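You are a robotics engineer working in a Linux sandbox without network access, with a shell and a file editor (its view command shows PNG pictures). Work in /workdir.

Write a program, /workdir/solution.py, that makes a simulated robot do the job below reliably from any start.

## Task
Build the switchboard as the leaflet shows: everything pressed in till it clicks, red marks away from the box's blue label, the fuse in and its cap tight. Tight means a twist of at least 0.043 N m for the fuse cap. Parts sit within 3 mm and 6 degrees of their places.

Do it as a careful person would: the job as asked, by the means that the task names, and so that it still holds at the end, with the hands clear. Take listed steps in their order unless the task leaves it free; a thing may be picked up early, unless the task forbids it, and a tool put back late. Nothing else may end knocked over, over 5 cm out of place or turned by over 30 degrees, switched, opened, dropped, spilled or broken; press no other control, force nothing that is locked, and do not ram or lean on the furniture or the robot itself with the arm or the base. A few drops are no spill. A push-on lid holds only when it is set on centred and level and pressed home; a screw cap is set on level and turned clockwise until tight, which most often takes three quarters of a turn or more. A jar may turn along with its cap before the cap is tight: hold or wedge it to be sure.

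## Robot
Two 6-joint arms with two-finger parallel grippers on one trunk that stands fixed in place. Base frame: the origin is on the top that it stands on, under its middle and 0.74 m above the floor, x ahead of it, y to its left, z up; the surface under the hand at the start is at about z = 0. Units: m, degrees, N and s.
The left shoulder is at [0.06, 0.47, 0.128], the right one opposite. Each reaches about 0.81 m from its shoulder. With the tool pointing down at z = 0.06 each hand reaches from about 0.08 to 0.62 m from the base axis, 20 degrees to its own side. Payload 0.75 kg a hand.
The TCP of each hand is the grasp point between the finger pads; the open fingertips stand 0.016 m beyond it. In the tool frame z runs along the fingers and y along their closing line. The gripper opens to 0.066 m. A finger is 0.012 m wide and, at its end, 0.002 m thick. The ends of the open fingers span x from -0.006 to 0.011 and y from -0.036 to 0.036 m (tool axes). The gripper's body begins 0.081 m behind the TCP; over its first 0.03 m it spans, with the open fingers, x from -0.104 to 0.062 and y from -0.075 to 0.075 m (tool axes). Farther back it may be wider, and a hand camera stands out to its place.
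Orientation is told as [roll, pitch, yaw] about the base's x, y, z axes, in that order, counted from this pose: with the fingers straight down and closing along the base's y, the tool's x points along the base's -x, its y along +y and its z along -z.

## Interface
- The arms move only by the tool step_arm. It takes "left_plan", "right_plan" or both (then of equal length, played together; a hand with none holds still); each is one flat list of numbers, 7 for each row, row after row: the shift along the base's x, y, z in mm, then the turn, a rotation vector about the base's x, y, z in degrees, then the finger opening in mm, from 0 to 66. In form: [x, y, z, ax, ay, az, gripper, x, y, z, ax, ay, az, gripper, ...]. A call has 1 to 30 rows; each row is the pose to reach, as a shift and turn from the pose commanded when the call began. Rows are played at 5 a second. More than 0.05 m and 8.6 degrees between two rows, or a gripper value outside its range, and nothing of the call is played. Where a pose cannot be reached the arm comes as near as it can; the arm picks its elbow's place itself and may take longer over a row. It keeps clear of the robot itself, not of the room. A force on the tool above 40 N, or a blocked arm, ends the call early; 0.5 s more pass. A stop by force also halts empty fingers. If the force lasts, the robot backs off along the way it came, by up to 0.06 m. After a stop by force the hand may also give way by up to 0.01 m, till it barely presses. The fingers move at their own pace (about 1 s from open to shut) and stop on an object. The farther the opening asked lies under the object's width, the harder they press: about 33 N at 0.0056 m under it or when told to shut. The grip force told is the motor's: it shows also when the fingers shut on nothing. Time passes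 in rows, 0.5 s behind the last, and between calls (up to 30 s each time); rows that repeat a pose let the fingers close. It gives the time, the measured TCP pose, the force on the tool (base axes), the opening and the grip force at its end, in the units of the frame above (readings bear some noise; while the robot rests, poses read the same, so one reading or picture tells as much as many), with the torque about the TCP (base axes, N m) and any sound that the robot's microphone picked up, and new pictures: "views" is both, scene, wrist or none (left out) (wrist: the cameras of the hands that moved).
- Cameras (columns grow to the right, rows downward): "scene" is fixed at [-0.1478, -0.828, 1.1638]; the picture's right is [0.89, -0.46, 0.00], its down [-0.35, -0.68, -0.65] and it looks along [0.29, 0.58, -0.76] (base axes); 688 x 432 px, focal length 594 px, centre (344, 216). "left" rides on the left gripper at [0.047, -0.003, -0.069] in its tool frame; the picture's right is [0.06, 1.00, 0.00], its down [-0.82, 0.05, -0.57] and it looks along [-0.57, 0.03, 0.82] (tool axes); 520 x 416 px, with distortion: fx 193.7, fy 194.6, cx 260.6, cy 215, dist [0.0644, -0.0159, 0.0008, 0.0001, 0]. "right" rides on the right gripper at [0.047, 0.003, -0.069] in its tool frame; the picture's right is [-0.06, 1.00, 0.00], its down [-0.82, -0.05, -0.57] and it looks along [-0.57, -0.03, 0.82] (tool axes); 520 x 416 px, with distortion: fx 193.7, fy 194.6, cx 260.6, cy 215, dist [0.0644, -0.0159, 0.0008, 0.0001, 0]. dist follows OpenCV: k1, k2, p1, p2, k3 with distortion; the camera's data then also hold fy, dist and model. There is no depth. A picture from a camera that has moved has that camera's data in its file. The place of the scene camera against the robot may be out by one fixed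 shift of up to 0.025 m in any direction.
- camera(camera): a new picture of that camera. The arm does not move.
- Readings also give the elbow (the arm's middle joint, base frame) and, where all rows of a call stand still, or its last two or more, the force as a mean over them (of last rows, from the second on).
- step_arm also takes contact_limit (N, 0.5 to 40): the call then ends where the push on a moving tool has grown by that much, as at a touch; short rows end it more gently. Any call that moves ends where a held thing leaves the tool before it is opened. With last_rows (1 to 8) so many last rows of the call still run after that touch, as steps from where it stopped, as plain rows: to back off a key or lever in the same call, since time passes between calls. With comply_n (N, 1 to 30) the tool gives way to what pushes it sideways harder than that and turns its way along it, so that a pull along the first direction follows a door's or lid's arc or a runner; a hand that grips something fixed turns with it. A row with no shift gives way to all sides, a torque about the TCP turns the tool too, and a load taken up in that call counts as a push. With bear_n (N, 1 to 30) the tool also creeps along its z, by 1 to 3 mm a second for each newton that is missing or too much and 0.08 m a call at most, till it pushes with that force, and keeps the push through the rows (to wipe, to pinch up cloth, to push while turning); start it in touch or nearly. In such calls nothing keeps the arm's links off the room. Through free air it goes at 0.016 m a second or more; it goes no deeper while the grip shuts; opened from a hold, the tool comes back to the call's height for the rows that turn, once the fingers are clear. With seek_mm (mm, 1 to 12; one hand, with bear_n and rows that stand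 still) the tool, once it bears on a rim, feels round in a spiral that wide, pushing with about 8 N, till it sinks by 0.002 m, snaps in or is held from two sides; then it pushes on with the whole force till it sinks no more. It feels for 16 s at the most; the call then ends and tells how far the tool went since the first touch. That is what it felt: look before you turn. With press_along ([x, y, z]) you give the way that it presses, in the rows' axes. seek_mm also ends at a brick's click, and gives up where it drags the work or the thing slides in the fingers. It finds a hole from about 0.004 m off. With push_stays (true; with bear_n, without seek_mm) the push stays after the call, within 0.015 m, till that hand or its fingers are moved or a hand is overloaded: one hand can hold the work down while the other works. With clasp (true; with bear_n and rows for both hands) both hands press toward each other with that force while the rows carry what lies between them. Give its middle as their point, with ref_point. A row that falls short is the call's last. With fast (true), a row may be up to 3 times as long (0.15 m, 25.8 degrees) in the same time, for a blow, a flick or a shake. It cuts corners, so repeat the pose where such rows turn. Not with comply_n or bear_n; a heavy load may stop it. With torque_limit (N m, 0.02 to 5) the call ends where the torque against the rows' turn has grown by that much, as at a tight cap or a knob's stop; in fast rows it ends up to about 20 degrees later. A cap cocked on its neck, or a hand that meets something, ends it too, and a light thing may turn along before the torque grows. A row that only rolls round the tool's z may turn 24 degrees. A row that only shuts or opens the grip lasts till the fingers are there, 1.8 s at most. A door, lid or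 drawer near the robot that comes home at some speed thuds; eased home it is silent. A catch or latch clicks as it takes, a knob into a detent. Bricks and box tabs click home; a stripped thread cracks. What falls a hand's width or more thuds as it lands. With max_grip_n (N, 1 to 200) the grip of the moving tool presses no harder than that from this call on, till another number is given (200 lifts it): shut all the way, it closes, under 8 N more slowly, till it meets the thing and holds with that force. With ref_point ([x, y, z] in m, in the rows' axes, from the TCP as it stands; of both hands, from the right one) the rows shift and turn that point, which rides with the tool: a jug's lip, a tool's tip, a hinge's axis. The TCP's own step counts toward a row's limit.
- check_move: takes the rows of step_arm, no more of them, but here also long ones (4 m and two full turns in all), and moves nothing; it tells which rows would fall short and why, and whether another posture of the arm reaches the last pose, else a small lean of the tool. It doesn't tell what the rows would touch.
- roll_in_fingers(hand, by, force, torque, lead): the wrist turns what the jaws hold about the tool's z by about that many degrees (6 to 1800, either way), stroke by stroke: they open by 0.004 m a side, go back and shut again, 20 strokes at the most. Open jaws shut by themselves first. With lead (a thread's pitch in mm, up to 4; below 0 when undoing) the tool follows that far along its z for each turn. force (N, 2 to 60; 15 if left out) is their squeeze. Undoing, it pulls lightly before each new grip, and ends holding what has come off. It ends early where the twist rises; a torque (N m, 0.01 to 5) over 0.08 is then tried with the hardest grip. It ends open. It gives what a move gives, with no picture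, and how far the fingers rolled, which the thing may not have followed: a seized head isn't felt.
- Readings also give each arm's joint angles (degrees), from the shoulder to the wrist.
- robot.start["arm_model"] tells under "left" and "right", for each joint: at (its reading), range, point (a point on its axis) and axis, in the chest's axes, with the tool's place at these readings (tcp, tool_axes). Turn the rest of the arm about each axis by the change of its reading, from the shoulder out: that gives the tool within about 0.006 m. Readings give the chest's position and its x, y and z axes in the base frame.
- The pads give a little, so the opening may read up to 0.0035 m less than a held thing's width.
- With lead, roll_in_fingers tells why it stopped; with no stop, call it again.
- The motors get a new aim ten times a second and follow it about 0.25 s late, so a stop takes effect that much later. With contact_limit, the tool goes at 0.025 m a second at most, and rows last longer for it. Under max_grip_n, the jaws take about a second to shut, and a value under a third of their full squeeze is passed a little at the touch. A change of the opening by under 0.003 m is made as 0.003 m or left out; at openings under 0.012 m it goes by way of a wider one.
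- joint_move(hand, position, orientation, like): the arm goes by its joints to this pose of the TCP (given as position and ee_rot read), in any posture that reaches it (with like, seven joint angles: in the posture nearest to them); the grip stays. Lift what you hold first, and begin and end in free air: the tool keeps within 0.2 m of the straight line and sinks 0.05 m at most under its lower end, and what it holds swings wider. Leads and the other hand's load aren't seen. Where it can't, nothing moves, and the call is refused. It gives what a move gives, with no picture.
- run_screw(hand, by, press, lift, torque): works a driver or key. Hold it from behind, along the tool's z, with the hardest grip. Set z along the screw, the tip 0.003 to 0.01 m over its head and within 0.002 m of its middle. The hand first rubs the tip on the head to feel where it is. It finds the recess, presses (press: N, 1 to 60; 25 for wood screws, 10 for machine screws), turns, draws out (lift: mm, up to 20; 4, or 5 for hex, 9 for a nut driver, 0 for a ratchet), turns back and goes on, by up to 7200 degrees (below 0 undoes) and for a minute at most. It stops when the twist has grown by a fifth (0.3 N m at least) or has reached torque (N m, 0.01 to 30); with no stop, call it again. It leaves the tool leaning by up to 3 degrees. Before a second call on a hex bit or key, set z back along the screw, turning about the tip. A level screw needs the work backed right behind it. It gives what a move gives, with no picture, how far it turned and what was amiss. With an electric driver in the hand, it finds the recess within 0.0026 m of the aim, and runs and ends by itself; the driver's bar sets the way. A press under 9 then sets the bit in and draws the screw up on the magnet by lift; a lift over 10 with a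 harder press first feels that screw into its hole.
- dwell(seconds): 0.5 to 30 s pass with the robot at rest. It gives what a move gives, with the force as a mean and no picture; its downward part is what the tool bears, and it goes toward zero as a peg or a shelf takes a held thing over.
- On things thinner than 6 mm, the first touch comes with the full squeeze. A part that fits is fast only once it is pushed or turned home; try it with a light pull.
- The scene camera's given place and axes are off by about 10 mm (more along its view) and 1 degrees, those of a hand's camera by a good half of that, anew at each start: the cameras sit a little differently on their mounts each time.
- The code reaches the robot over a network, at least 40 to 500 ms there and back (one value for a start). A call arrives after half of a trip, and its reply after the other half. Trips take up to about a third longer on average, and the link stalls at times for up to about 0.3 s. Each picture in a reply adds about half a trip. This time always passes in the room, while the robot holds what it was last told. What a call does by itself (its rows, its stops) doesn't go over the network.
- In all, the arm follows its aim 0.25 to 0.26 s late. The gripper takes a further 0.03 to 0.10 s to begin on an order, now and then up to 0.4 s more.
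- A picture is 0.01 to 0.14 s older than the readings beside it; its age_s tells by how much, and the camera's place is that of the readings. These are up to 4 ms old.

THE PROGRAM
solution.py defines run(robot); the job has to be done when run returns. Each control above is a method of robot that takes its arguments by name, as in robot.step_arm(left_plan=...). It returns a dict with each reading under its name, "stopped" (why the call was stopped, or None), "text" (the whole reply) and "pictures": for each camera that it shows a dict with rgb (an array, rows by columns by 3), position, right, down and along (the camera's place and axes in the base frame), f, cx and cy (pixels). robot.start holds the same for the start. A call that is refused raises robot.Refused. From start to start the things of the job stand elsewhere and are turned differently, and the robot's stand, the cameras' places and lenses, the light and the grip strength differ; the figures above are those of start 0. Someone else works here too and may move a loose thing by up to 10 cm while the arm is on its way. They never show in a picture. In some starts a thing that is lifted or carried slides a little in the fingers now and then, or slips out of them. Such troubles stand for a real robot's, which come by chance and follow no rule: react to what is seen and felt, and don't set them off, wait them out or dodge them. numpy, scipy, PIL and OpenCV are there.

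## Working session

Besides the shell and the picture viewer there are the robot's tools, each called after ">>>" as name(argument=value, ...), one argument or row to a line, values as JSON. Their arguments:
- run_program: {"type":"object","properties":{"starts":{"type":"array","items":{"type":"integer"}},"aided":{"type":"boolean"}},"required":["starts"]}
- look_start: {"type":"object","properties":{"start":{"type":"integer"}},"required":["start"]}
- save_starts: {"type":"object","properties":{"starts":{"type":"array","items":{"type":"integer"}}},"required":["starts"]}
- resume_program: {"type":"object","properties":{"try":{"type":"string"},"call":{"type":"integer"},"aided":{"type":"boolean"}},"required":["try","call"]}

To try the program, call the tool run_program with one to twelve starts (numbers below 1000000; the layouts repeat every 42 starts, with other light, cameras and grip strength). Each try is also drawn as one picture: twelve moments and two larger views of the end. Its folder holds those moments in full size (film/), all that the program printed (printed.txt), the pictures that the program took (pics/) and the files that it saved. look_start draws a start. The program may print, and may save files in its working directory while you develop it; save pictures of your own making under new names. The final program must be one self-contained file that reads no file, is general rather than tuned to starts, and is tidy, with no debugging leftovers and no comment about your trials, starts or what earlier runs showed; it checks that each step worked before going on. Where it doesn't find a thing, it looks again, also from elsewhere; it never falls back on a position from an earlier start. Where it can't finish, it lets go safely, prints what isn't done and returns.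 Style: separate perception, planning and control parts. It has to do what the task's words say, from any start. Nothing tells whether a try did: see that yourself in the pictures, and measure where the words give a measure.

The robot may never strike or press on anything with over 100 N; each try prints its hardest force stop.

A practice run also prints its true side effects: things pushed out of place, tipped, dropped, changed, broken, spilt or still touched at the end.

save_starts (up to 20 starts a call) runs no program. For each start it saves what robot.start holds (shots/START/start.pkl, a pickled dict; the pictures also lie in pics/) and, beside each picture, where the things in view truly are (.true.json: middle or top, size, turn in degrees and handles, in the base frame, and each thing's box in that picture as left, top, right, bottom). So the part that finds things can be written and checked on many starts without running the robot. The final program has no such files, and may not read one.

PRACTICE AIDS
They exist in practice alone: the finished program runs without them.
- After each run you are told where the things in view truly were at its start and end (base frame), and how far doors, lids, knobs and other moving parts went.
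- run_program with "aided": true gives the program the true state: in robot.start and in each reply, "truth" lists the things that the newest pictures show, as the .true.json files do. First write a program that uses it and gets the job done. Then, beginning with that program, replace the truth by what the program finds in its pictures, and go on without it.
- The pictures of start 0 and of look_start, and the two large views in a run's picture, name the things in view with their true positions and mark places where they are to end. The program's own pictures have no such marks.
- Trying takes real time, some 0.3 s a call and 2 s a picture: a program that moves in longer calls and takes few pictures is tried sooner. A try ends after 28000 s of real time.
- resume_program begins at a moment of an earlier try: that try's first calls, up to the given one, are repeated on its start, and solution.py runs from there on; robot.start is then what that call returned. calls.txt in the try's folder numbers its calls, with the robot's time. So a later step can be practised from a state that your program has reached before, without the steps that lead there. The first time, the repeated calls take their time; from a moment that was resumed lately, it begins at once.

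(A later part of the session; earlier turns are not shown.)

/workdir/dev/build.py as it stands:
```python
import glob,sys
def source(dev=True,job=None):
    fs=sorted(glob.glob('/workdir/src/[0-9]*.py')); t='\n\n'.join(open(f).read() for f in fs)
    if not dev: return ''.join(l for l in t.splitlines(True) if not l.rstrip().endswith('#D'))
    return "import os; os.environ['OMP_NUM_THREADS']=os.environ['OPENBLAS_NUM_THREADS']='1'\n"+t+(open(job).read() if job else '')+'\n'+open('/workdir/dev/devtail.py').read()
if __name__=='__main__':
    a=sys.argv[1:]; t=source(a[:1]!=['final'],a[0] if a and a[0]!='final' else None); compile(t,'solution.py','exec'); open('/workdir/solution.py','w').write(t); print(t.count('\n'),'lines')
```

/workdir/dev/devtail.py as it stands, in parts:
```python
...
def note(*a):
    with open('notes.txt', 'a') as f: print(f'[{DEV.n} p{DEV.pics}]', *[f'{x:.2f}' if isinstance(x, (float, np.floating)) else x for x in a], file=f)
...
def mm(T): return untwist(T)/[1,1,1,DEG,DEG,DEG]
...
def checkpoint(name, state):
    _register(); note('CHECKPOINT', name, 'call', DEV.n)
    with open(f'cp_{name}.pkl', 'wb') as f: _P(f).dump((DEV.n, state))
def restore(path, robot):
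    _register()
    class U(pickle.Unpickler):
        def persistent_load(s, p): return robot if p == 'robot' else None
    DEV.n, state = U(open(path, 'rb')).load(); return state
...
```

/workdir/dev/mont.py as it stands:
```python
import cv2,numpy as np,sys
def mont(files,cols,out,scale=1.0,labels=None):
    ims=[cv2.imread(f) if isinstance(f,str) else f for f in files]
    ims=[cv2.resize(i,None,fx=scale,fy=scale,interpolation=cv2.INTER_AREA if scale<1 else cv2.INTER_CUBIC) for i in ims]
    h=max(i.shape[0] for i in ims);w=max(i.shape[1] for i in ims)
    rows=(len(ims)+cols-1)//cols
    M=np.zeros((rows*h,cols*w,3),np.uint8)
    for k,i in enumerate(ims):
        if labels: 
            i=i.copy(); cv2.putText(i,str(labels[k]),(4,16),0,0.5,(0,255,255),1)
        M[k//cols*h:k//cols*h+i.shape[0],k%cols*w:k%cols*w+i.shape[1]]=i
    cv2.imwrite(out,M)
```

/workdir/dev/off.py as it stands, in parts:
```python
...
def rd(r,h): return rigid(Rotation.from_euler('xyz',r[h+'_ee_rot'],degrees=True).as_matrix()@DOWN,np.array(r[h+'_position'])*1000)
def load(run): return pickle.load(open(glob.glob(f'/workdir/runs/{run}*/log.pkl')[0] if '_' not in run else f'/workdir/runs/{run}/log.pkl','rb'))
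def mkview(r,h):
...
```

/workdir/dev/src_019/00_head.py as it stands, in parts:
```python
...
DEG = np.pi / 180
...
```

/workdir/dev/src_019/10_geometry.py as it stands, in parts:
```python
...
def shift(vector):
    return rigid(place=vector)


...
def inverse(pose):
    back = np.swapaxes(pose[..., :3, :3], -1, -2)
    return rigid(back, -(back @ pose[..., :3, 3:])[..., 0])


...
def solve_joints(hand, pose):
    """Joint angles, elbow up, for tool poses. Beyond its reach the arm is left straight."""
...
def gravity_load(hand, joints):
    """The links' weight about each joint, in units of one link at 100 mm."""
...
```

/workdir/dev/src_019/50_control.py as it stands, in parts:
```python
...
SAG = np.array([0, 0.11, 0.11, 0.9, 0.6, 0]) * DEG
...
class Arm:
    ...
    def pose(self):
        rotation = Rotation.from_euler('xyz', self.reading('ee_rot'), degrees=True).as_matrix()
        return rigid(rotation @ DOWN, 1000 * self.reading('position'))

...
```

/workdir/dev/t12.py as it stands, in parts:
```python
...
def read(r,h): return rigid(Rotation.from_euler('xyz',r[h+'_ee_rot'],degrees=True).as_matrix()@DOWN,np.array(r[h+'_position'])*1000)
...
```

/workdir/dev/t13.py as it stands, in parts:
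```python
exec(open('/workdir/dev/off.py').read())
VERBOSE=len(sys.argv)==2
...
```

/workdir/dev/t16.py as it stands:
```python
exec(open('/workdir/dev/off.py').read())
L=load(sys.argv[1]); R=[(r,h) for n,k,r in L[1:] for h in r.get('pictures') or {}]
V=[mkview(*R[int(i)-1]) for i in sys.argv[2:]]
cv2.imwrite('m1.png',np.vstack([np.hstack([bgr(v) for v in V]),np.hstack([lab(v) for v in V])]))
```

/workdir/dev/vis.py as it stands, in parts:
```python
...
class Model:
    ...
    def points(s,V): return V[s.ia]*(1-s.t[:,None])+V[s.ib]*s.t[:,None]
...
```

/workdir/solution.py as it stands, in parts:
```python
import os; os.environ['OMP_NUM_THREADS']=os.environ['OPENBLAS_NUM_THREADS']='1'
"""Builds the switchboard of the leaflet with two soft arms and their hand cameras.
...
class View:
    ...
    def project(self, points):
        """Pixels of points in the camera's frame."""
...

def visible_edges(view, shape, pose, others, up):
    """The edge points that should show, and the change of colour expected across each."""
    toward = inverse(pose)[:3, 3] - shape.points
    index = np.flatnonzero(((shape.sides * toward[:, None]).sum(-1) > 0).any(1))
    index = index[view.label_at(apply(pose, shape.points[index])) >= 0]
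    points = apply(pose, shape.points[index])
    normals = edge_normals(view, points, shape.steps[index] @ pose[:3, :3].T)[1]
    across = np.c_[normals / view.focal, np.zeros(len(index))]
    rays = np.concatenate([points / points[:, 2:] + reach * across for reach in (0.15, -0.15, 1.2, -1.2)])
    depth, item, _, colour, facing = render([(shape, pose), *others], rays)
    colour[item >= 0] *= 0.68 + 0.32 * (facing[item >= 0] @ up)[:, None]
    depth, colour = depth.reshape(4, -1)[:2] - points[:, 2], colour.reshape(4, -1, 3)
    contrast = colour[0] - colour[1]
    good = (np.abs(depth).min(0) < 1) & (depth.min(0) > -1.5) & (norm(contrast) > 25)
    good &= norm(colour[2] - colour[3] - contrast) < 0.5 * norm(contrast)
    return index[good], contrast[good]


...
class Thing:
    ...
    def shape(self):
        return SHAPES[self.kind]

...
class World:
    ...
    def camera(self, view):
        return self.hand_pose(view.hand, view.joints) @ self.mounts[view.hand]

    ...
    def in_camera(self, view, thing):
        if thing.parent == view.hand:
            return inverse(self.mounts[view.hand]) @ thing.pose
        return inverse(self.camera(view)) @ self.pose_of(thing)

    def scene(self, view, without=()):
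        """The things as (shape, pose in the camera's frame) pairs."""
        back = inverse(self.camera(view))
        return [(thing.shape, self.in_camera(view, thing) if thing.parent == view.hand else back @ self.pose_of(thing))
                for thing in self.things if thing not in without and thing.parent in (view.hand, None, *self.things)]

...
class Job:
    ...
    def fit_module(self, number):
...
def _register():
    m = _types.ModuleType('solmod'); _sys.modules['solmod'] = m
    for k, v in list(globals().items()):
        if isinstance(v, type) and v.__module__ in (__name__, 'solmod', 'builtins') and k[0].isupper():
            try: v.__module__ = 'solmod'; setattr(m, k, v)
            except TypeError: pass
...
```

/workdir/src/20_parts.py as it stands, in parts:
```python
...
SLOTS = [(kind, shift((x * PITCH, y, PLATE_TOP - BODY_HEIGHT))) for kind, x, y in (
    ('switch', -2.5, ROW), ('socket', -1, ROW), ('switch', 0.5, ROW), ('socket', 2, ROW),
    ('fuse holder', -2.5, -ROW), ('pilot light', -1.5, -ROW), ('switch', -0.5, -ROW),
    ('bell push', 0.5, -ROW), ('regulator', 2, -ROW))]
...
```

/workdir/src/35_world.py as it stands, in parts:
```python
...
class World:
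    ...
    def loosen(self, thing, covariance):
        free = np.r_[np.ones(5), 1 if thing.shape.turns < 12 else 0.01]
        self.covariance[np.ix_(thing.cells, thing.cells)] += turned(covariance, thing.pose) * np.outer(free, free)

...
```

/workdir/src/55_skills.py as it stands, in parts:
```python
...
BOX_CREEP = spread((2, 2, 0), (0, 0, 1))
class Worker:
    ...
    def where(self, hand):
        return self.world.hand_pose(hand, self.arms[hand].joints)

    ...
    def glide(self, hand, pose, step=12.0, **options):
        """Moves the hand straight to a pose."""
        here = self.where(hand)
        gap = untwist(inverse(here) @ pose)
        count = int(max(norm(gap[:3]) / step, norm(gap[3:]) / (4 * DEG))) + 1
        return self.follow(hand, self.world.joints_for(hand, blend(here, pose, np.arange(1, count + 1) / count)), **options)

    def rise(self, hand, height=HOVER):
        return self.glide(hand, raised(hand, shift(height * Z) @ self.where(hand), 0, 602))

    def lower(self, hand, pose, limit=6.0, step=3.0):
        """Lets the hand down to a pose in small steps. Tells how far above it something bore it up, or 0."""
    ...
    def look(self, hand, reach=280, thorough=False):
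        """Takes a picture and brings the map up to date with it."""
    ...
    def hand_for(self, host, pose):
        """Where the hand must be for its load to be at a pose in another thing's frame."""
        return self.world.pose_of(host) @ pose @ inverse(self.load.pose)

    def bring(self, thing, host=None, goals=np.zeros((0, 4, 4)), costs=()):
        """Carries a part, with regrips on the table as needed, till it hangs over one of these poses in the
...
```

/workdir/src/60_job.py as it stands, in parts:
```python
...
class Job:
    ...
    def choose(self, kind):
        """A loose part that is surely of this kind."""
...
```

```bash
cd /workdir/runs; for r in 020*; do echo == $r; grep -E "TROUBLE|SEATED|SEARCH|CRASH|Error|cpu|let go|rest|gone|stop|refind" $r/notes.txt | cut -c1-170; done
```

```text
== 020_start23
[114 p44]   let go at 9.50
[117 p45]   rest [ 0.29  0.04  9.17 -0.01  0.33 -0.03]
[133 p46]   SEATED switch True [ 0.01  0.08  0.26 -0.07  0.04 -0.12]
[160 p54]   let go at 2.56
[163 p55]   rest [ 0.07  0.01  1.07 -0.03  0.32 -0.01]
[177 p56]   SEATED socket True [-0.01 -0.05  0.5   0.11  0.02  0.07]
[236 p69]   let go at 13.34
[239 p70]   rest [-0.6   0.05 15.09 -0.06 -0.94  0.07]
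[252 p71]   SEATED switch True [-0.03 -0.03  0.39  0.06 -0.04  0.17]
[278 p77]   let go at 3.75
[281 p78]   rest [ 0.    0.1   1.2  -0.07  0.16 -0.17]
[292 p79]   SEATED socket True [ 0.02  0.02 -0.09 -0.13 -0.02 -0.16]
[340 p89]   let go at 6.56
[343 p90]   rest [  -0.02   -0.07    6.29    0.2     0.09 -179.97]
[357 p91]   SEATED fuse holder True [ 0.02  0.07  0.47 -0.18  0.02 -0.07]
[403 p104]   let go at 9.05
[406 p105]   rest [  -0.28   -0.07    9.22    1.01    0.13 -179.97]
[417 p106]   SEATED pilot light True [ 0.06  0.01  0.04 -0.03  0.1   0.08]
[466 p117]   let go at 11.36
[470 p119]   rest [0. 0. 1. 0. 0. 0.]
[488 p120] TROUBLE the switch did not click
[505 p121] TROUBLE the switch did not click
[520 p122] TROUBLE the switch did not click
[536 p123] TROUBLE the switch did not click
[553 p124] TROUBLE the switch did not click
[571 p125] TROUBLE the switch did not click
[589 p126] TROUBLE the switch did not click
[589 p126] CRASH Traceback (most recent call last):
[589 p126] cpu 64.78
== 020_start3
[117 p44]   let go at 5.62
[120 p45]   rest [-0.04 -0.11  5.72 -0.01 -0.41  0.11]
[133 p46]   SEATED switch True [ 0.04 -0.13 -0.24  0.09 -0.03  0.02]
[157 p52]   let go at 7.47
[160 p53]   rest [ 0.04 -0.12  0.95 -0.03  0.39  0.03]
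[173 p54]   SEATED socket True [ 0.   -0.02 -0.15 -0.04 -0.04 -0.  ]
[271 p74] TROUBLE the switch did not go into its place
[321 p82] TROUBLE the switch did not go into its place
[354 p89]   let go at 5.72
[357 p90]   rest [-0.01 -0.    5.94 -0.09 -0.37 -0.07]
[368 p91]   SEATED switch True [ 0.01 -0.13 -0.22  0.08 -0.12 -0.11]
[391 p97]   let go at 3.56
[394 p98]   rest [-0.05  0.03  1.25 -0.08 -0.08  0.08]
[407 p99]   SEATED socket True [-0.03 -0.01  0.05  0.02 -0.04  0.1 ]
[484 p115]   let go at 3.74
[487 p116]   rest [ 0.   -0.04  4.35  0.13 -0.23  0.2 ]
[499 p117]   SEATED fuse holder True [ 0.01 -0.14  0.26  0.24  0.31 -0.13]
[546 p128]   let go at 9.77
[549 p129]   rest [-0.38 -0.19 10.36  0.26 -0.47  0.02]
[563 p130]   SEATED pilot light True [ 0.01 -0.11 -0.61  0.08  0.18 -0.02]
[651 p147]   let go at 4.62
[654 p148]   rest [ 0.08 -0.16  4.92  0.07 -0.06  0.01]
[665 p149]   SEATED switch True [ 0.14 -0.17  0.26  0.2   0.25  0.02]
[737 p164]   let go at 12.03
[740 p165]   rest [-0.01  0.24 10.62 -0.03 -0.21 -0.03]
[751 p166]   SEATED bell push True [ 0.04  0.02  0.28  0.12 -0.04 -0.04]
[778 p174]   let go at 3.76
[781 p175]   rest [ 0.03  0.07  0.74 -0.09  0.38 -0.44]
[790 p176]   SEATED regulator True [ 0.02 -0.14 -1.03  0.1   0.31  0.55]
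[790 p176] cpu 83.90
== 020_start5
[107 p42]   let go at 2.21
[110 p43]   rest [ 0.12 -0.    2.62  0.01 -0.08 -0.26]
[122 p44]   SEATED switch True [-0.03  0.06  0.16  0.03 -0.04 -0.01]
[143 p49]   let go at 6.79
[146 p50]   rest [-0.    0.03  1.    0.02 -0.05  0.03]
[159 p51]   SEATED socket True [-0.03 -0.04  0.27  0.11  0.03  0.07]
[204 p62]   let go at 1.88
[207 p63]   rest [ 0.14 -0.19  1.84  0.11  0.19 -0.07]
[217 p64]   SEATED switch True [ 0.06 -0.08  0.23  0.21  0.09 -0.04]
[237 p69]   let go at 10.11
[240 p70]   rest [ 0.04  0.01  1.18 -0.08  0.46  0.07]
[255 p71]   SEATED socket True [ 0.02  0.01 -0.29 -0.23  0.02 -0.01]
[315 p88]   let go at 8.04
[318 p89]   rest [ 0.04  0.15  8.26 -0.1   0.05 -0.16]
[330 p90]   SEATED fuse holder True [ 0.01 -0.05  0.33 -0.16 -0.02 -0.03]
[379 p100]   let go at 5.28
[382 p101]   rest [-0.1  -0.11  5.5   0.16 -0.05  0.17]
[393 p102]   SEATED pilot light True [-0.    0.04 -0.3  -0.3  -0.06  0.16]
[440 p113]   let go at 5.20
[443 p114]   rest [ 0.15 -0.06  5.66 -0.01  0.09 -0.03]
[456 p115]   SEATED switch True [-0.02 -0.29  1.61  0.66 -0.06 -0.04]
[499 p125]   let go at 7.80
[502 p126]   rest [-0.02 -0.06  7.67  0.09  0.18  0.1 ]
[515 p127]   SEATED bell push True [ 0.04 -0.12 -0.41  0.24 -0.01 -0.07]
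[560 p137]   let go at 5.53
[563 p138]   rest [-0.03  0.03  0.78 -0.16  0.42 -0.16]
[573 p139]   SEATED regulator True [ 0.02  0.05 -0.24 -0.07  0.06 -0.11]
[573 p139] cpu 69.03
```

```bash
cd /workdir/runs; awk -F'[][ ]' '$2>=225 && $2<=357' 020_start3/notes.txt | cut -c1-150 | head -90; echo; awk -F'[][ ]' '$2>=440 && $2<=490' 020_start23/notes.txt | cut -c1-170
```

```text
[225 p67]    bear 14 [ 0.1  0.6 16.9] [ 0.02 -0.9  15.58]
[226 p67]    bear 17 [ 0.2 -0.4 16.6] [-0.08 -0.9  15.58]
[227 p67]    bear 20 [ 2.   1.4 21.5] [-0.08 -0.8  15.38]
[228 p67]    bear 20 [ 1.8  1.3 21.9] [-0.08 -0.7  15.38]
[229 p67]    bear 22 [-1.  -0.7 21.7] [ 0.01 -0.6  15.36]
[234 p69]   align [ 0.78 -1.21 -1.23  0.19  0.29  0.1 ] True True
[237 p70]   align [-0.51  0.04  0.65  0.27  0.24 -0.08] True True
[240 p70]    borne 16.11 [-1.4 -1.   9.3]
[242 p70]    bear 10 [-1.6 -1.7 11.9] [-0.32  0.33 16.03]
[243 p70]    bear 14 [-0.1  1.7 16.6] [-0.32  0.44 15.84]
[244 p70]    bear 17 [-0.9 -1.5 17. ] [-0.42  0.44 15.84]
[245 p70]    bear 20 [-1.1 -1.2 19.5] [-0.71  1.26 15.16]
[246 p70]    bear 20 [-1.4  0.2 19. ] [-0.71  1.26 15.16]
[247 p70]    bear 22 [ 0.3 -0.8 19.2] [-0.71  1.36 15.16]
[252 p72]   align [-0.75 -1.07  0.51  0.02 -0.51  0.1 ] True True
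[254 p73]   align [-0.88  0.96  1.48  0.05 -0.2   0.14] True True
[261 p73]    borne 16.06 [-0.8  0.4 11.5]
[263 p73]    bear 10 [-0.6 -0.5 13.7] [-0.46 -0.61 15.96]
[264 p73]    bear 14 [-0.2  1.5 17.4] [-0.46 -0.5  15.96]
[265 p73]    bear 17 [-2.6 -2.9 18. ] [-0.55 -0.29 15.87]
[266 p73]    bear 20 [-0.2 -1.  18.8] [-0.55 -0.19 15.79]
[267 p73]    bear 20 [ 1.1  1.8 20.3] [-0.54 -0.18 15.69]
[268 p73]    bear 22 [-0.9  0.2 20.7] [-0.54 -0.18 15.69]
[271 p74] TROUBLE the switch did not go into its place
[272 p74]   plan switch 0.35 [('r', 1, 4, 0.3)] 1 1
[276 p76]   align [ 0.13 -0.23  0.1   0.24  0.05 -0.24] True True
[278 p76]    borne 15.99 [0.6 0.7 6.7]
[280 p76]    bear 10 [ 0.5  0.9 15.2] [-0.19  0.34 15.9 ]
[281 p76]    bear 14 [-2.5 -1.6 14.8] [-0.19  0.44 15.8 ]
[282 p76]    bear 17 [ 1.9  2.6 17.8] [-0.19  0.44 15.8 ]
[283 p76]    bear 20 [-1.7 -1.4 18.1] [-0.19  0.64 15.7 ]
[284 p76]    bear 20 [ 0.1  1.3 20.9] [-0.19  0.74 15.7 ]
[285 p76]    bear 22 [-1.   0.  19.6] [-0.1   0.94 15.6 ]
[290 p78]   align [-1.57  0.27 -0.28 -0.04  0.09 -0.09] True True
[294 p79]   align [-0.75 -0.64  1.82  0.08 -0.04 -0.08] True True
[297 p79]    borne 15.82 [ 0.3  1.  10.1]
[299 p79]    bear 10 [-0.9 -1.1 14.7] [-0.49  0.27 15.71]
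[300 p79]    bear 14 [-0.3  0.7 15.8] [-0.59  0.18 15.72]
[301 p79]    bear 17 [-1.3 -0.3 17. ] [-0.59  0.28 15.62]
[302 p79]    bear 20 [-0.4  1.5 20.9] [-0.59  0.37 15.62]
[303 p79]    bear 20 [ 0.   0.  19.9] [-0.59  0.48 15.52]
[304 p79]    bear 22 [ 0.5 -0.3 19.3] [-0.68  0.68 15.43]
[309 p81]   align [-0.56  0.42 -0.31  0.08 -0.14  0.11] True True
[311 p81]    borne 15.99 [0.5 1.5 8.1]
[313 p81]    bear 10 [-1.8 -1.4 15. ] [-1.01 -0.15 15.89]
[314 p81]    bear 14 [-0.5 -0.3 18. ] [-1.01 -0.05 15.79]
[315 p81]    bear 17 [ 0.9  1.4 19.3] [-1.01 -0.05 15.79]
[316 p81]    bear 20 [ 0.6  2.3 21.7] [-1.01 -0.04 15.7 ]
[317 p81]    bear 20 [-3.1 -3.3 18.8] [-1.    0.26 15.5 ]
[318 p81]    bear 22 [-1.3 -1.3 19.9] [-1.01  0.46 15.3 ]
[321 p82] TROUBLE the switch did not go into its place
[323 p82]   plan switch 0.00 [('r', 2, 2, 0.0)] 1 1
[328 p83]   set down [ 0.13 -1.04  0.83  0.04 -0.01 -0.06]
[331 p84]   plan switch 6.00 [('r', 0, 0, 0.0), ('r', 1, 0, 0.0)] 2 2
[333 p85]   take switch 16 True [ 0.05 -0.02 -0.01 -0.04 -0.02  0.01]
[335 p86]   take switch 0 True [ 0.1   0.03 -0.04 -0.05 -0.09 -0.08]
[337 p86]   grip [-0.5   0.42  0.2 ] opening 43.80 45.00
[339 p87]   held [-1.01  0.04  0.28  0.28  0.07 -0.5 ]
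[339 p87]   plan switch 0.01 [('r', 1, 0, 0.0)] 1 1
[343 p89]   align [ 0.81 -0.43 -0.83 -0.19  0.05 -0.05] True True
[351 p89]    borne 2.23 [ 0.2 -1.7  7. ]
[353 p89]    bear 10 [-2.1 -2.  12.8] [0.85 0.66 0.62]
[354 p89]   let go at 5.72
[357 p90]   rest [-0.01 -0.    5.94 -0.09 -0.37 -0.07]

[441 p112]   take switch 16 True [-0.01 -0.06 -0.    0.01  0.07 -0.01]
[443 p113]   take switch 0 True [ 0.07 -0.1  -0.   -0.05 -0.11  0.02]
[445 p113]   grip [0.68 0.48 1.15] opening 43.90 45.00
[447 p114]   held [-0.14  0.19  1.8   0.41 -0.67  0.41]
[447 p114]   plan switch 1.19 [('l', 1, 8, 1.2)] 1 1
[452 p116]   align [ 2.21 -1.61 -3.09 -0.48 -1.    0.05] True True
[454 p117]   align [-0.03 -0.66  2.38 -0.03 -0.22 -0.11] True True
[458 p117]    borne 16.55 [ 0.8 -1.6 10.5]
[460 p117]    bear 10 [-3.6  4.6 11.4] [ 1.95 -0.3  16.63]
[461 p117]    bear 14 [ 2.6 -3.4 17.3] [ 1.85 -0.31 16.52]
[462 p117]    bear 17 [-4.1  3.4 16.8] [ 1.05 -0.62 15.52]
[463 p117]    bear 20 [ 0.8 -2.2 21.8] [ 0.05 -0.61 14.6 ]
[464 p117]    bear 20 [-5.6  5.5 18.9] [-0.35 -0.6  14.3 ]
[465 p117]    bear 22 [-7.8  7.  16.9] [-6.69 -0.82  8.6 ]
[466 p117]   let go at 11.36
[469 p118]    measure switch False score 0.30 len 350 in 0.36 shown 1.00 d [ 0.58  0.18  4.01 -0.25  0.52  0.3 ]
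[470 p119]    measure switch False score 0.00 len 183 in 0.19 shown 0.99 d [ 0.01  0.03  0.02 -0.04  0.01  0.02]
[470 p119]   rest [0. 0. 1. 0. 0. 0.]
[476 p119]    borne 7.81 [ 3.5 -2.6  6.7]
[478 p119]    bear 10 [0.1 0.5 8.4] [ 2.14 -0.49  3.4 ]
[479 p119]    bear 15 [ 4.1 -4.8 13.2] [ 3.04 -0.2   2.65]
[480 p119]    bear 20 [-2.1  2.5 13.1] [ 3.32  3.66 -4.51]
[481 p119]    bear 24 [-1.4  1.9 26.4] [ 3.51  3.56 -4.82]
[482 p119]    bear 28 [-5.8  6.1 23.7] [ 3.41  3.55 -4.9 ]
[483 p119]    bear 32 [-0.3  1.3 30.2] [ 3.42  3.45 -4.99]
[484 p119]    bear 35 [ 7.1 -5.9 33.9] [ 3.31  3.55 -5.09]
[485 p119]    bear 35 [ 4.2 -3.7 33.3] [ 3.31  3.54 -5.08]
[488 p120]    measure box False score 0.31 len 2068 in 0.62 shown 0.38 d [-0.11 -0.42  0.08  0.05  0.11  2.45]
[488 p120]    measure switch False score 0.20 len 199 in 0.26 shown 1.00 d [ 2.46  0.79  5.05 -0.17  0.24  0.54]
[488 p120] TROUBLE the switch did not click
```

```bash
cd /workdir/dev; python t16.py 020_start23 116 117 118; python - <<'E'
import cv2
a=cv2.imread('m1.png'); cv2.imwrite('m1.png',a[:416])
E
```

```text
(no output)
```

View /workdir/dev/m1.png

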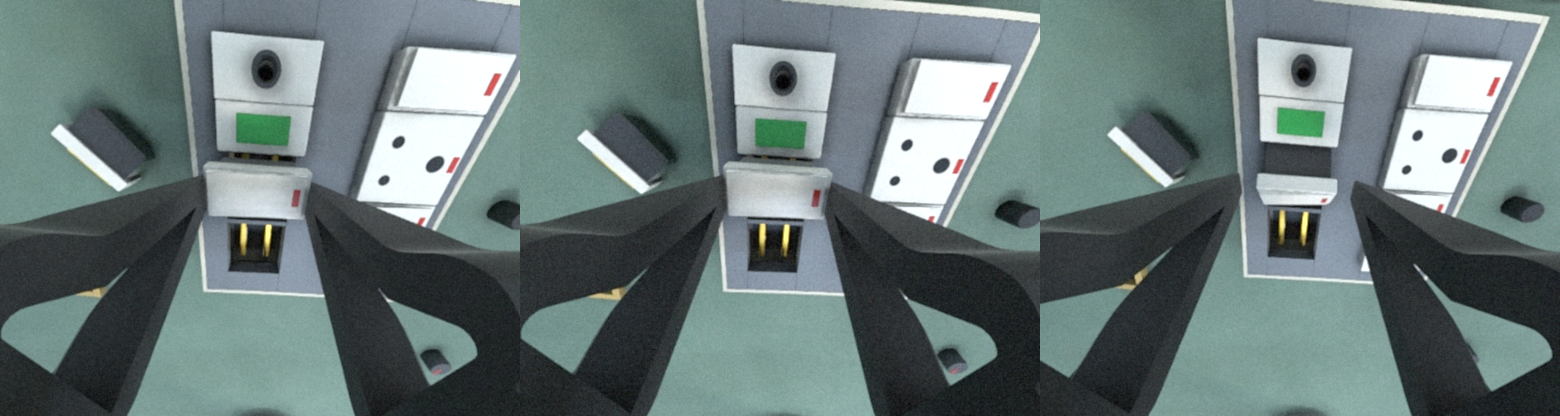

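```bash
cd /workdir; grep CHECK runs/020_start3/notes.txt runs/020_start5/notes.txt; cat > dev/x_probe.py <<'E'

def run(robot):
    job = restore('/workdir/runs/020_start3/cp_m1.pkl', robot)
    worker, world = job.worker, job.world
    kind, seat = SLOTS[2]
    part = job.choose(kind)
    goal = worker.bring(part, world.box, np.array([shift(5*Z) @ seat]), [0])
    hand = part.parent
    checkpoint('held', job)
    for axis in (X, Y):
        for off in np.arange(-3, 3.1, 0.5):
            worker.glide(hand, worker.hand_for(world.box, shift(26*Z + off*axis) @ seat))
            worker.glide(hand, worker.hand_for(world.box, shift(26*Z + off*axis) @ seat))
            if off in (-3, 0): worker.look(hand)
            worker.lower(hand, worker.hand_for(world.box, shift(13*Z + off*axis) @ seat), 4.5, 1.5)
            note('PROBE', off, mm(inverse(world.box.pose @ seat) @ worker.where(hand) @ part.pose), world.box.pose[:3,:3].T @ worker.arms[hand].force)
            worker.rise(hand, 14)
        world.loosen(world.box, BOX_CREEP); b = world.box.pose; worker.look(hand); note('PROBE box', mm(inverse(b) @ world.box.pose))
E
python dev/build.py dev/x_probe.py; sed -n '170,176p' runs/020_start3/calls.txt | cut -c1-150
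```

```text
runs/020_start3/notes.txt:[68 p32] CHECKPOINT survey call 68
runs/020_start3/notes.txt:[133 p46] CHECKPOINT m0 call 133
runs/020_start3/notes.txt:[173 p54] CHECKPOINT m1 call 173
runs/020_start3/notes.txt:[368 p91] CHECKPOINT m2 call 368
runs/020_start3/notes.txt:[407 p99] CHECKPOINT m3 call 407
runs/020_start3/notes.txt:[499 p117] CHECKPOINT m4 call 499
runs/020_start3/notes.txt:[563 p130] CHECKPOINT m5 call 563
runs/020_start3/notes.txt:[665 p149] CHECKPOINT m6 call 665
runs/020_start3/notes.txt:[751 p166] CHECKPOINT m7 call 751
runs/020_start3/notes.txt:[790 p176] CHECKPOINT m8 call 790
runs/020_start5/notes.txt:[68 p32] CHECKPOINT survey call 68
runs/020_start5/notes.txt:[122 p44] CHECKPOINT m0 call 122
runs/020_start5/notes.txt:[159 p51] CHECKPOINT m1 call 159
runs/020_start5/notes.txt:[217 p64] CHECKPOINT m2 call 217
runs/020_start5/notes.txt:[255 p71] CHECKPOINT m3 call 255
runs/020_start5/notes.txt:[330 p90] CHECKPOINT m4 call 330
runs/020_start5/notes.txt:[393 p102] CHECKPOINT m5 call 393
runs/020_start5/notes.txt:[456 p115] CHECKPOINT m6 call 456
runs/020_start5/notes.txt:[515 p127] CHECKPOINT m7 call 515
runs/020_start5/notes.txt:[573 p139] CHECKPOINT m8 call 573
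2044 lines
170 407.0 s step_arm
171 408.8 s step_arm
172 411.1 s step_arm
173 412.3 s step_arm
174 418.7 s step_arm
175 424.1 s step_arm
176 425.2 s step_arm
```

>>> resume_program(
  try="020_start3",
  call=173,
)

```text
start 3: the program ran to its end; ended at 1028 s after 333 calls; force stops 0; side effects: wb switch6 is still touched; picture: runs/021_start3/film.png
truly, at the start (base frame, m): switchboard box middle [0.35, -0.095, 0.02], turned -90.0 degrees; cartridge fuse middle [0.413, -0.342, 0.021], turned -109.0 degrees; switch module middle [0.563, 0.198, 0.011], turned -147.0 degrees; socket module middle [0.218, -0.518, 0.016], turned -134.0 degrees; switch module middle [0.403, 0.178, 0.011], turned 56.0 degrees; socket module middle [0.273, -0.4, 0.016], turned 172.0 degrees; fuse holder module middle [0.294, 0.107, 0.011], turned 68.0 degrees; pilot light module middle [0.43, 0.047, 0.01], turned -126.0 degrees; switch module middle [0.196, 0.129, 0.011], turned 169.0 degrees; bell push module middle [0.486, -0.025, 0.01], turned -149.0 degrees; fan regulator module middle [0.069, -0.297, 0.021], turned 3.0 degrees; regulator knob middle [0.202, -0.139, 0.008], turned -175.0 degrees; fuse cap middle [0.536, -0.409, 0.009], turned 8.0 degrees; cover frame middle [0.173, 0.296, 0.004], turned -55.0 degrees; cover frame middle [0.29, -0.247, 0.004], turned 15.0 degrees; fuse block middle [0.413, -0.342, 0.008], turned -109.0 degrees
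truly, at the end (base frame, m): switchboard box middle [0.345, -0.099, 0.02], turned -91.0 degrees; cartridge fuse middle [0.413, -0.342, 0.021], turned -109.0 degrees; switch module middle [0.563, 0.198, 0.011], turned -147.0 degrees; socket module middle [0.218, -0.518, 0.016], turned -134.0 degrees; switch module middle [0.385, -0.044, 0.035], turned -91.0 degrees; socket module middle [0.385, -0.078, 0.034], turned -91.0 degrees; fuse holder module middle [0.294, 0.107, 0.011], turned 68.0 degrees; pilot light module middle [0.43, 0.047, 0.01], turned -126.0 degrees; switch module middle [0.39, -0.109, 0.071], turned -91.0 degrees; bell push module middle [0.486, -0.025, 0.01], turned -149.0 degrees; fan regulator module middle [0.069, -0.297, 0.021], turned 3.0 degrees; regulator knob middle [0.202, -0.139, 0.008], turned -175.0 degrees; fuse cap middle [0.536, -0.409, 0.009], turned 8.0 degrees; cover frame middle [0.173, 0.296, 0.004], turned -55.0 degrees; cover frame middle [0.29, -0.247, 0.004], turned 15.0 degrees; switchboard leaflet middle [0.633, -0.067, 0.133], turned -90.0 degrees
```

```bash
cd /workdir; ls runs | tail -2; grep -E "PROBE|CRASH|Error|CHECK" runs/021*/notes.txt | cut -c1-150
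```

```text
020_start5
021_start3
[214 p10] CHECKPOINT held call 214
[223 p11] PROBE -3.00 [-1.63  1.24 19.57  0.04 -0.12  0.31] [ 4.49 -3.22  5.3 ]
[236 p11] PROBE -2.50 [-1.31  1.05 14.74 -0.26 -0.11  0.13] [ 2.4  -1.31  3.8 ]
[249 p11] PROBE -2.00 [-1.07  0.33 13.67  0.15  0.09 -0.15] [1.2 0.4 5.7]
[261 p11] PROBE -1.50 [-0.91 -0.36 12.47  0.15 -0.   -0.25] [-1.69  1.21  4.3 ]
[269 p11] PROBE -1.00 [-0.39 -0.35 20.46 -0.14 -0.01 -0.28] [ 1.4 -1.2  6.5]
[280 p11] PROBE -0.50 [ 0.55 -1.23 14.55 -0.26 -0.2  -0.06] [ 1.3 -1.1  4.1]
[294 p12] PROBE 0.00 [-0.33 -0.1  14.55  0.09  0.12 -0.25] [ 1.2 -0.4  3.3]
[307 p12] PROBE 0.50 [-0.35 -0.18 14.24 -0.02  0.01  0.14] [0.  0.5 4.5]
[321 p12] PROBE 1.00 [ 0.04 -0.26 13.56  0.18  0.31  0.06] [-1.   0.9  4.9]
[334 p12] PROBE 1.50 [ 0.58 -1.07 13.95 -0.02  0.11  0.06] [0.1 0.6 4.5]
[347 p12] PROBE 2.00 [ 1.45 -1.36 13.95 -0.02  0.01  0.05] [ 1.5 -1.3  5.1]
[361 p12] PROBE 2.50 [ 2.13 -1.69 13.44 -0.23 -0.09  0.05] [-0.6  0.6  5.3]
[374 p12] PROBE 3.00 [ 2.8  -1.93 13.75 -0.13  0.11  0.06] [ 0.6 -1.1  4.9]
[376 p13] PROBE box [ 2.3  -2.   -0.   -0.   -0.   -1.07]
[384 p14] PROBE -3.00 [ 0.12 -2.68 21.47  0.12 -0.02 -0.11] [-0.21  0.5   8.6 ]
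[392 p14] PROBE -2.50 [-0.21 -4.03 21.65 -0.08  0.08  0.1 ] [ 2.11 -0.36  4.4 ]
[404 p14] PROBE -2.00 [ 0.17 -0.78 14.45  0.01  0.18  0.03] [0.1 0.3 3.9]
[416 p14] PROBE -1.50 [ 0.24 -0.53 14.44 -0.09  0.08 -0.18] [ 2.01 -0.66  4.  ]
[431 p14] PROBE -1.00 [ 0.5  -0.86 14.05  0.01 -0.02 -0.08] [-0.4   0.09  4.4 ]
[445 p14] PROBE -0.50 [ 0.73 -0.49 12.86  0.11  0.08 -0.17] [-0.3  -0.01  6.5 ]
[458 p15] PROBE 0.00 [ 0.3  -0.22 13.46 -0.03  0.32  0.17] [-0.7  -0.02  5.5 ]
[468 p15] PROBE 0.50 [-0.06  0.3  19.47 -0.02 -0.08  0.13] [ 1.14 -1.58  4.1 ]
[476 p15] PROBE 1.00 [ 0.55  1.68 21.39  0.08  0.01  0.02] [-0.41  0.39  7.1 ]
[483 p15] PROBE 1.50 [-0.77  0.81 19.96 -0.12 -0.08  0.12] [ 1.84 -1.76  8.1 ]
[489 p15] PROBE 2.00 [-0.93  2.13 21.38  0.08  0.11  0.12] [0.6  0.01 6.2 ]
[496 p15] PROBE 2.50 [-0.18  1.93 21.57 -0.12 -0.09  0.01] [ 0.72 -0.69  4.9 ]
[504 p15] PROBE 3.00 [-1.14  3.99 21.39  0.18  0.21 -0.08] [ 0.22 -1.    7.  ]
[506 p16] PROBE box [ 0.72 -0.35  0.   -0.   -0.   -0.23]
```

```bash
cd /workdir; cat > dev/replay.py <<'E'
"""replay(run, cp, until, fn): re-runs a try's own program on its logged replies."""
import os; os.environ['OMP_NUM_THREADS']=os.environ['OPENBLAS_NUM_THREADS']='1'
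import pickle,cv2,sys
class Stop(BaseException): pass
def replay(run,cp,until,fn,source=None):
    G={'__name__':'rp'}; exec(source or open(f'/workdir/runs/{run}/solution.py').read(),G)
    G['note']=lambda *a: print(f"[{G['DEV'].n}]",*[f'{x:.2f}' if isinstance(x,float) else x for x in a]) if G.get('SAY') else 0
    L=pickle.load(open(f'/workdir/runs/{run}/log.pkl','rb'))
    def full(r):
        r=dict(r)
        if r.get('pictures'): r['pictures']={k:{**v,'rgb':cv2.imdecode(v['rgb'],1)} for k,v in r['pictures'].items()}
        return r
    class R:
        start=full(L[0][2]); Refused=RuntimeError
        def __getattr__(s,name):
            def call(**kw):
                if G['DEV'].n>=until: raise Stop
                G['DEV'].n+=1; return full(L[G['DEV'].n][2])
            return call
    job=G['restore'](f'/workdir/runs/{run}/cp_{cp}.pkl',R()) if cp else G['Job'](R())
    try: fn(job,G)
    except Stop: pass
    return job,G
def draw(G,w,v,scale=3,things=None):
    np=G['np']; img=cv2.resize((255*np.clip(v.image[:,:,::-1]/220,0,1)**.6).astype(np.uint8),None,fx=scale,fy=scale,interpolation=cv2.INTER_CUBIC)
    for t in things or w.things:
        if t.parent in G['HANDS'] and t.parent!=v.hand: continue
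        M=w.in_camera(v,t); i,_=G['visible_edges'](v,t.shape,M,w.scene(v,[t]),w.camera(v)[2,:3])
        for p in v.project(G['apply'](M,t.shape.points[i])): cv2.circle(img,tuple(int(x) for x in ((p+.5)*scale-.5)*8),8,(0,255,255) if t.parent is None else (255,0,255),-1,cv2.LINE_AA,3)
    return img
E
cat > dev/t21.py <<'E'
from replay import *
def fn(job,G):
    G['SAY']=1; G['VERBOSE']=False; job.fit_module(2)
job,G=replay('020_start3','m1',237,fn)
w=job.world; v=job.worker.load.seen_in
cv2.imwrite('m1.png',draw(G,w,v,4)[100:1200,500:1800])
E
cd dev; python t21.py | grep -E "held|align|grip|measure" | cut -c1-150
```

```text
[186]   grip [ 0.9  -0.32  1.35] opening 43.80 45.00
[188]   held [0.95 0.08 1.49 0.17 0.41 0.15]
[208]   grip [-0.31  0.38  0.69] opening 43.80 45.00
[210]   held [-0.21 -0.06  0.57 -0.1  -0.54 -0.26]
[215]   align [-2.73  0.99  0.93  0.48  3.23 -0.01] True True
[217]   align [-1.17  0.5   2.    0.38  1.87  0.02] True True
[219]   align [-0.58  0.52  0.34  0.07  1.07 -0.04] True True
[234]   align [ 0.78 -1.21 -1.23  0.19  0.29  0.1 ] True True
[237]   align [-0.51  0.04  0.65  0.27  0.24 -0.08] True True
```

View /workdir/dev/m1.png

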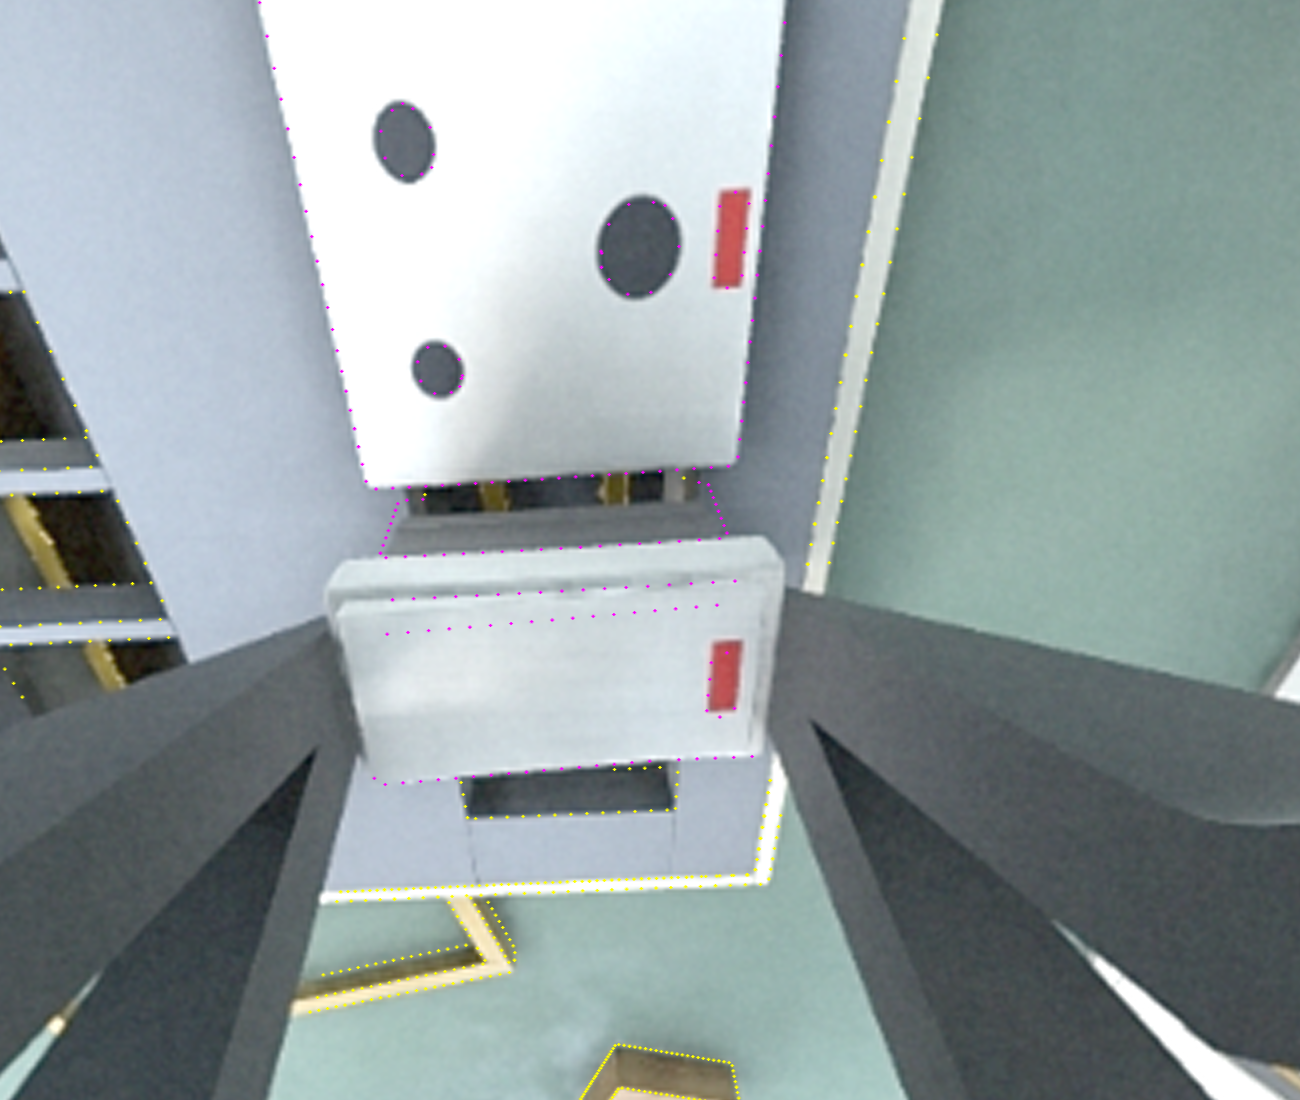

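```bash
cd /workdir/dev; cat > t22.py <<'E'
exec(open('/workdir/dev/off.py').read())
from replay import replay
rec=[]
def fn(job,G):
    A=G['Arm']; old=A.play
    def play(s,poses,**o):
        b=s.joints; r=old(s,poses,**o); rec.append((G['DEV'].n,s.hand,len(poses),solve_joints(s.hand,s.command)+SAG*gravity_load(s.hand,s.joints)-s.joints,s.joints-b,s.force)); return r
    A.play=play
    for n in (2,3): job.fit_module(n)
replay('020_start5','m1',255,fn)
for n,h,k,e,d,f in rec:
    if k==4 : print(n,h[0],k,'err',e/DEG,'moved',d/DEG,f)
E
python t22.py | cut -c1-150
```

```text
194 l 4 err [ 0.14  0.47  0.4  -0.04 -0.06  0.3 ] moved [ 0.33  0.02  0.74 -0.82 -0.87  0.45] [ 0.8 -0.5  1.2]
195 l 4 err [ 0.07  0.55  0.45  0.04 -0.13  0.22] moved [ 0.06  0.05  0.26 -0.08 -0.37  0.1 ] [ 0.8 -0.7  1.1]
196 l 4 err [ 0.03  0.7   0.41  0.05 -0.11  0.17] moved [ 0.04 -0.01  0.34 -0.02 -0.46  0.06] [ 0.4 -1.1  1.6]
197 l 4 err [-0.02  0.65  0.49  0.05 -0.15 -0.09] moved [ 0.05  0.19  0.21 -0.01 -0.39  0.28] [1.1 0.6 1.3]
198 l 4 err [ 0.    0.8   0.37 -0.01 -0.09  0.05] moved [-0.03 -0.    0.42  0.06 -0.5  -0.12] [ 0.8 -0.6  5.4]
199 l 4 err [-0.05  0.88  0.51  0.07 -0.25 -0.03] moved [ 0.06  0.07  0.14 -0.08 -0.27  0.09] [-1.   0.1  7.2]
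200 l 4 err [-0.05  0.7   0.17  0.08  0.26 -0.05] moved [ 0.    0.01  0.01 -0.   -0.02  0.  ] [-0.6  1.2  5.4]
201 l 4 err [ 0.03  1.24  0.17  0.19  0.71 -0.1 ] moved [-0.08  0.29  0.44  0.02 -0.44  0.04] [ 2.  -2.3  3.9]
202 l 4 err [-0.02  1.59  0.64  0.2   0.21  0.  ] moved [-0.    0.23  0.13 -0.01 -0.36 -0.08] [-2.2  3.  12.9]
203 l 4 err [-0.04  1.86  0.52  0.43  0.64 -0.2 ] moved [ 0.04  0.15  0.57 -0.16 -0.7   0.23] [ 1.  -1.7 13.1]
204 l 4 err [-0.01 -0.19 -0.05  0.11 -0.02 -0.14] moved [-0.01  0.07 -0.13  0.08  0.12 -0.04] [ 0.1  0.5 -2.6]
211 l 4 err [-0.04  0.55  0.58  0.2  -0.22 -0.12] moved [-0.03  0.14  0.2  -0.23 -0.37  0.02] [1.5 0.2 1.2]
212 l 4 err [-0.06  0.67  0.19  0.2   0.05 -0.06] moved [ 0.02 -0.    0.69 -0.01 -0.69 -0.06] [-0.4 -0.8  5.6]
213 l 4 err [-0.05  0.68  0.26  0.2  -0.03 -0.05] moved [-0.01  0.02 -0.01 -0.   -0.01 -0.01] [0.9 0.  4.7]
214 l 4 err [ 0.    1.48  0.59  0.27  0.05 -0.1 ] moved [-0.06  0.03  0.09  0.   -0.11  0.05] [ 1.  -1.9 10. ]
215 l 4 err [-0.03 -0.13 -0.16  0.26  0.03 -0.14] moved [ 0.03  0.02 -0.04 -0.06  0.1   0.04] [ 0.2  0.5 -0.4]
232 r 4 err [-0.13  0.98 -0.37  0.2   0.75 -0.25] moved [ 0.02  0.03  0.28  0.18 -0.24  0.06] [ 0.2 -0.2  0.8]
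233 r 4 err [-0.12  0.87 -0.24  0.15  0.53 -0.12] moved [-0.01  0.21  0.24  0.03 -0.24 -0.01] [0.2 1.2 1.3]
234 r 4 err [-0.11  0.78 -0.08  0.14  0.47 -0.09] moved [-0.01  0.2   0.2  -0.02 -0.4   0.1 ] [1.1 0.2 0.9]
235 r 4 err [-0.11  0.76 -0.27  0.18  0.55 -0.25] moved [ 0.    0.14  0.54 -0.07 -0.53  0.28] [ 0.2 -0.6  0.8]
236 r 4 err [-0.1   0.95 -0.27  0.14  0.48 -0.09] moved [-0.   -0.07  0.35  0.02 -0.39 -0.04] [0.1 1.1 1.5]
237 r 4 err [-0.11  0.82 -0.06  0.13  0.4  -0.07] moved [ 0.01  0.26  0.12 -0.02 -0.37  0.11] [1.1 0.4 1.5]
245 r 4 err [-0.03  0.78  0.21 -0.25  0.07 -0.08] moved [ 0.04  0.04  0.14 -0.14 -0.14  0.05] [-0.3  0.8  1.2]
246 r 4 err [-0.    0.8   0.06 -0.25  0.19 -0.04] moved [-0.03  0.04  0.53  0.   -0.58 -0.04] [0.4 0.  1.7]
247 r 4 err [-0.03  0.72  0.32 -0.25  0.02 -0.07] moved [ 0.03  0.15  0.13  0.   -0.28  0.02] [0.1 0.3 1.4]
248 r 4 err [-0.03  0.89  0.44 -0.27 -0.05 -0.06] moved [-0.   -0.09  0.25  0.01 -0.38 -0.01] [2.1 1.2 9.4]
249 r 4 err [-0.02  0.77 -0.06 -0.27  0.57 -0.05] moved [-0.01  0.01 -0.04 -0.    0.03 -0.01] [-0.6 -1.5  4.3]
250 r 4 err [ 0.    1.6   0.43 -0.34  0.44 -0.03] moved [-0.02  0.05 -0.08  0.04  0.16 -0.02] [-1.5 -2.4  9.4]
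251 r 4 err [ 0.01  2.01  0.79 -0.29  0.42 -0.06] moved [ 0.02  0.06 -0.08 -0.05  0.12  0.03] [-0.4 -0.8 14.6]
252 r 4 err [ 0.02  2.31  1.1  -0.26  0.44 -0.07] moved [-0.    0.15 -0.07 -0.05  0.01  0.  ] [-0.5 -0.2 18.8]
253 r 4 err [ 0.01 -0.23  0.24 -0.34 -0.14 -0.03] moved [-0.03  0.02 -0.45  0.14  0.4  -0.03] [-1.3 -5.  -0.6]
```

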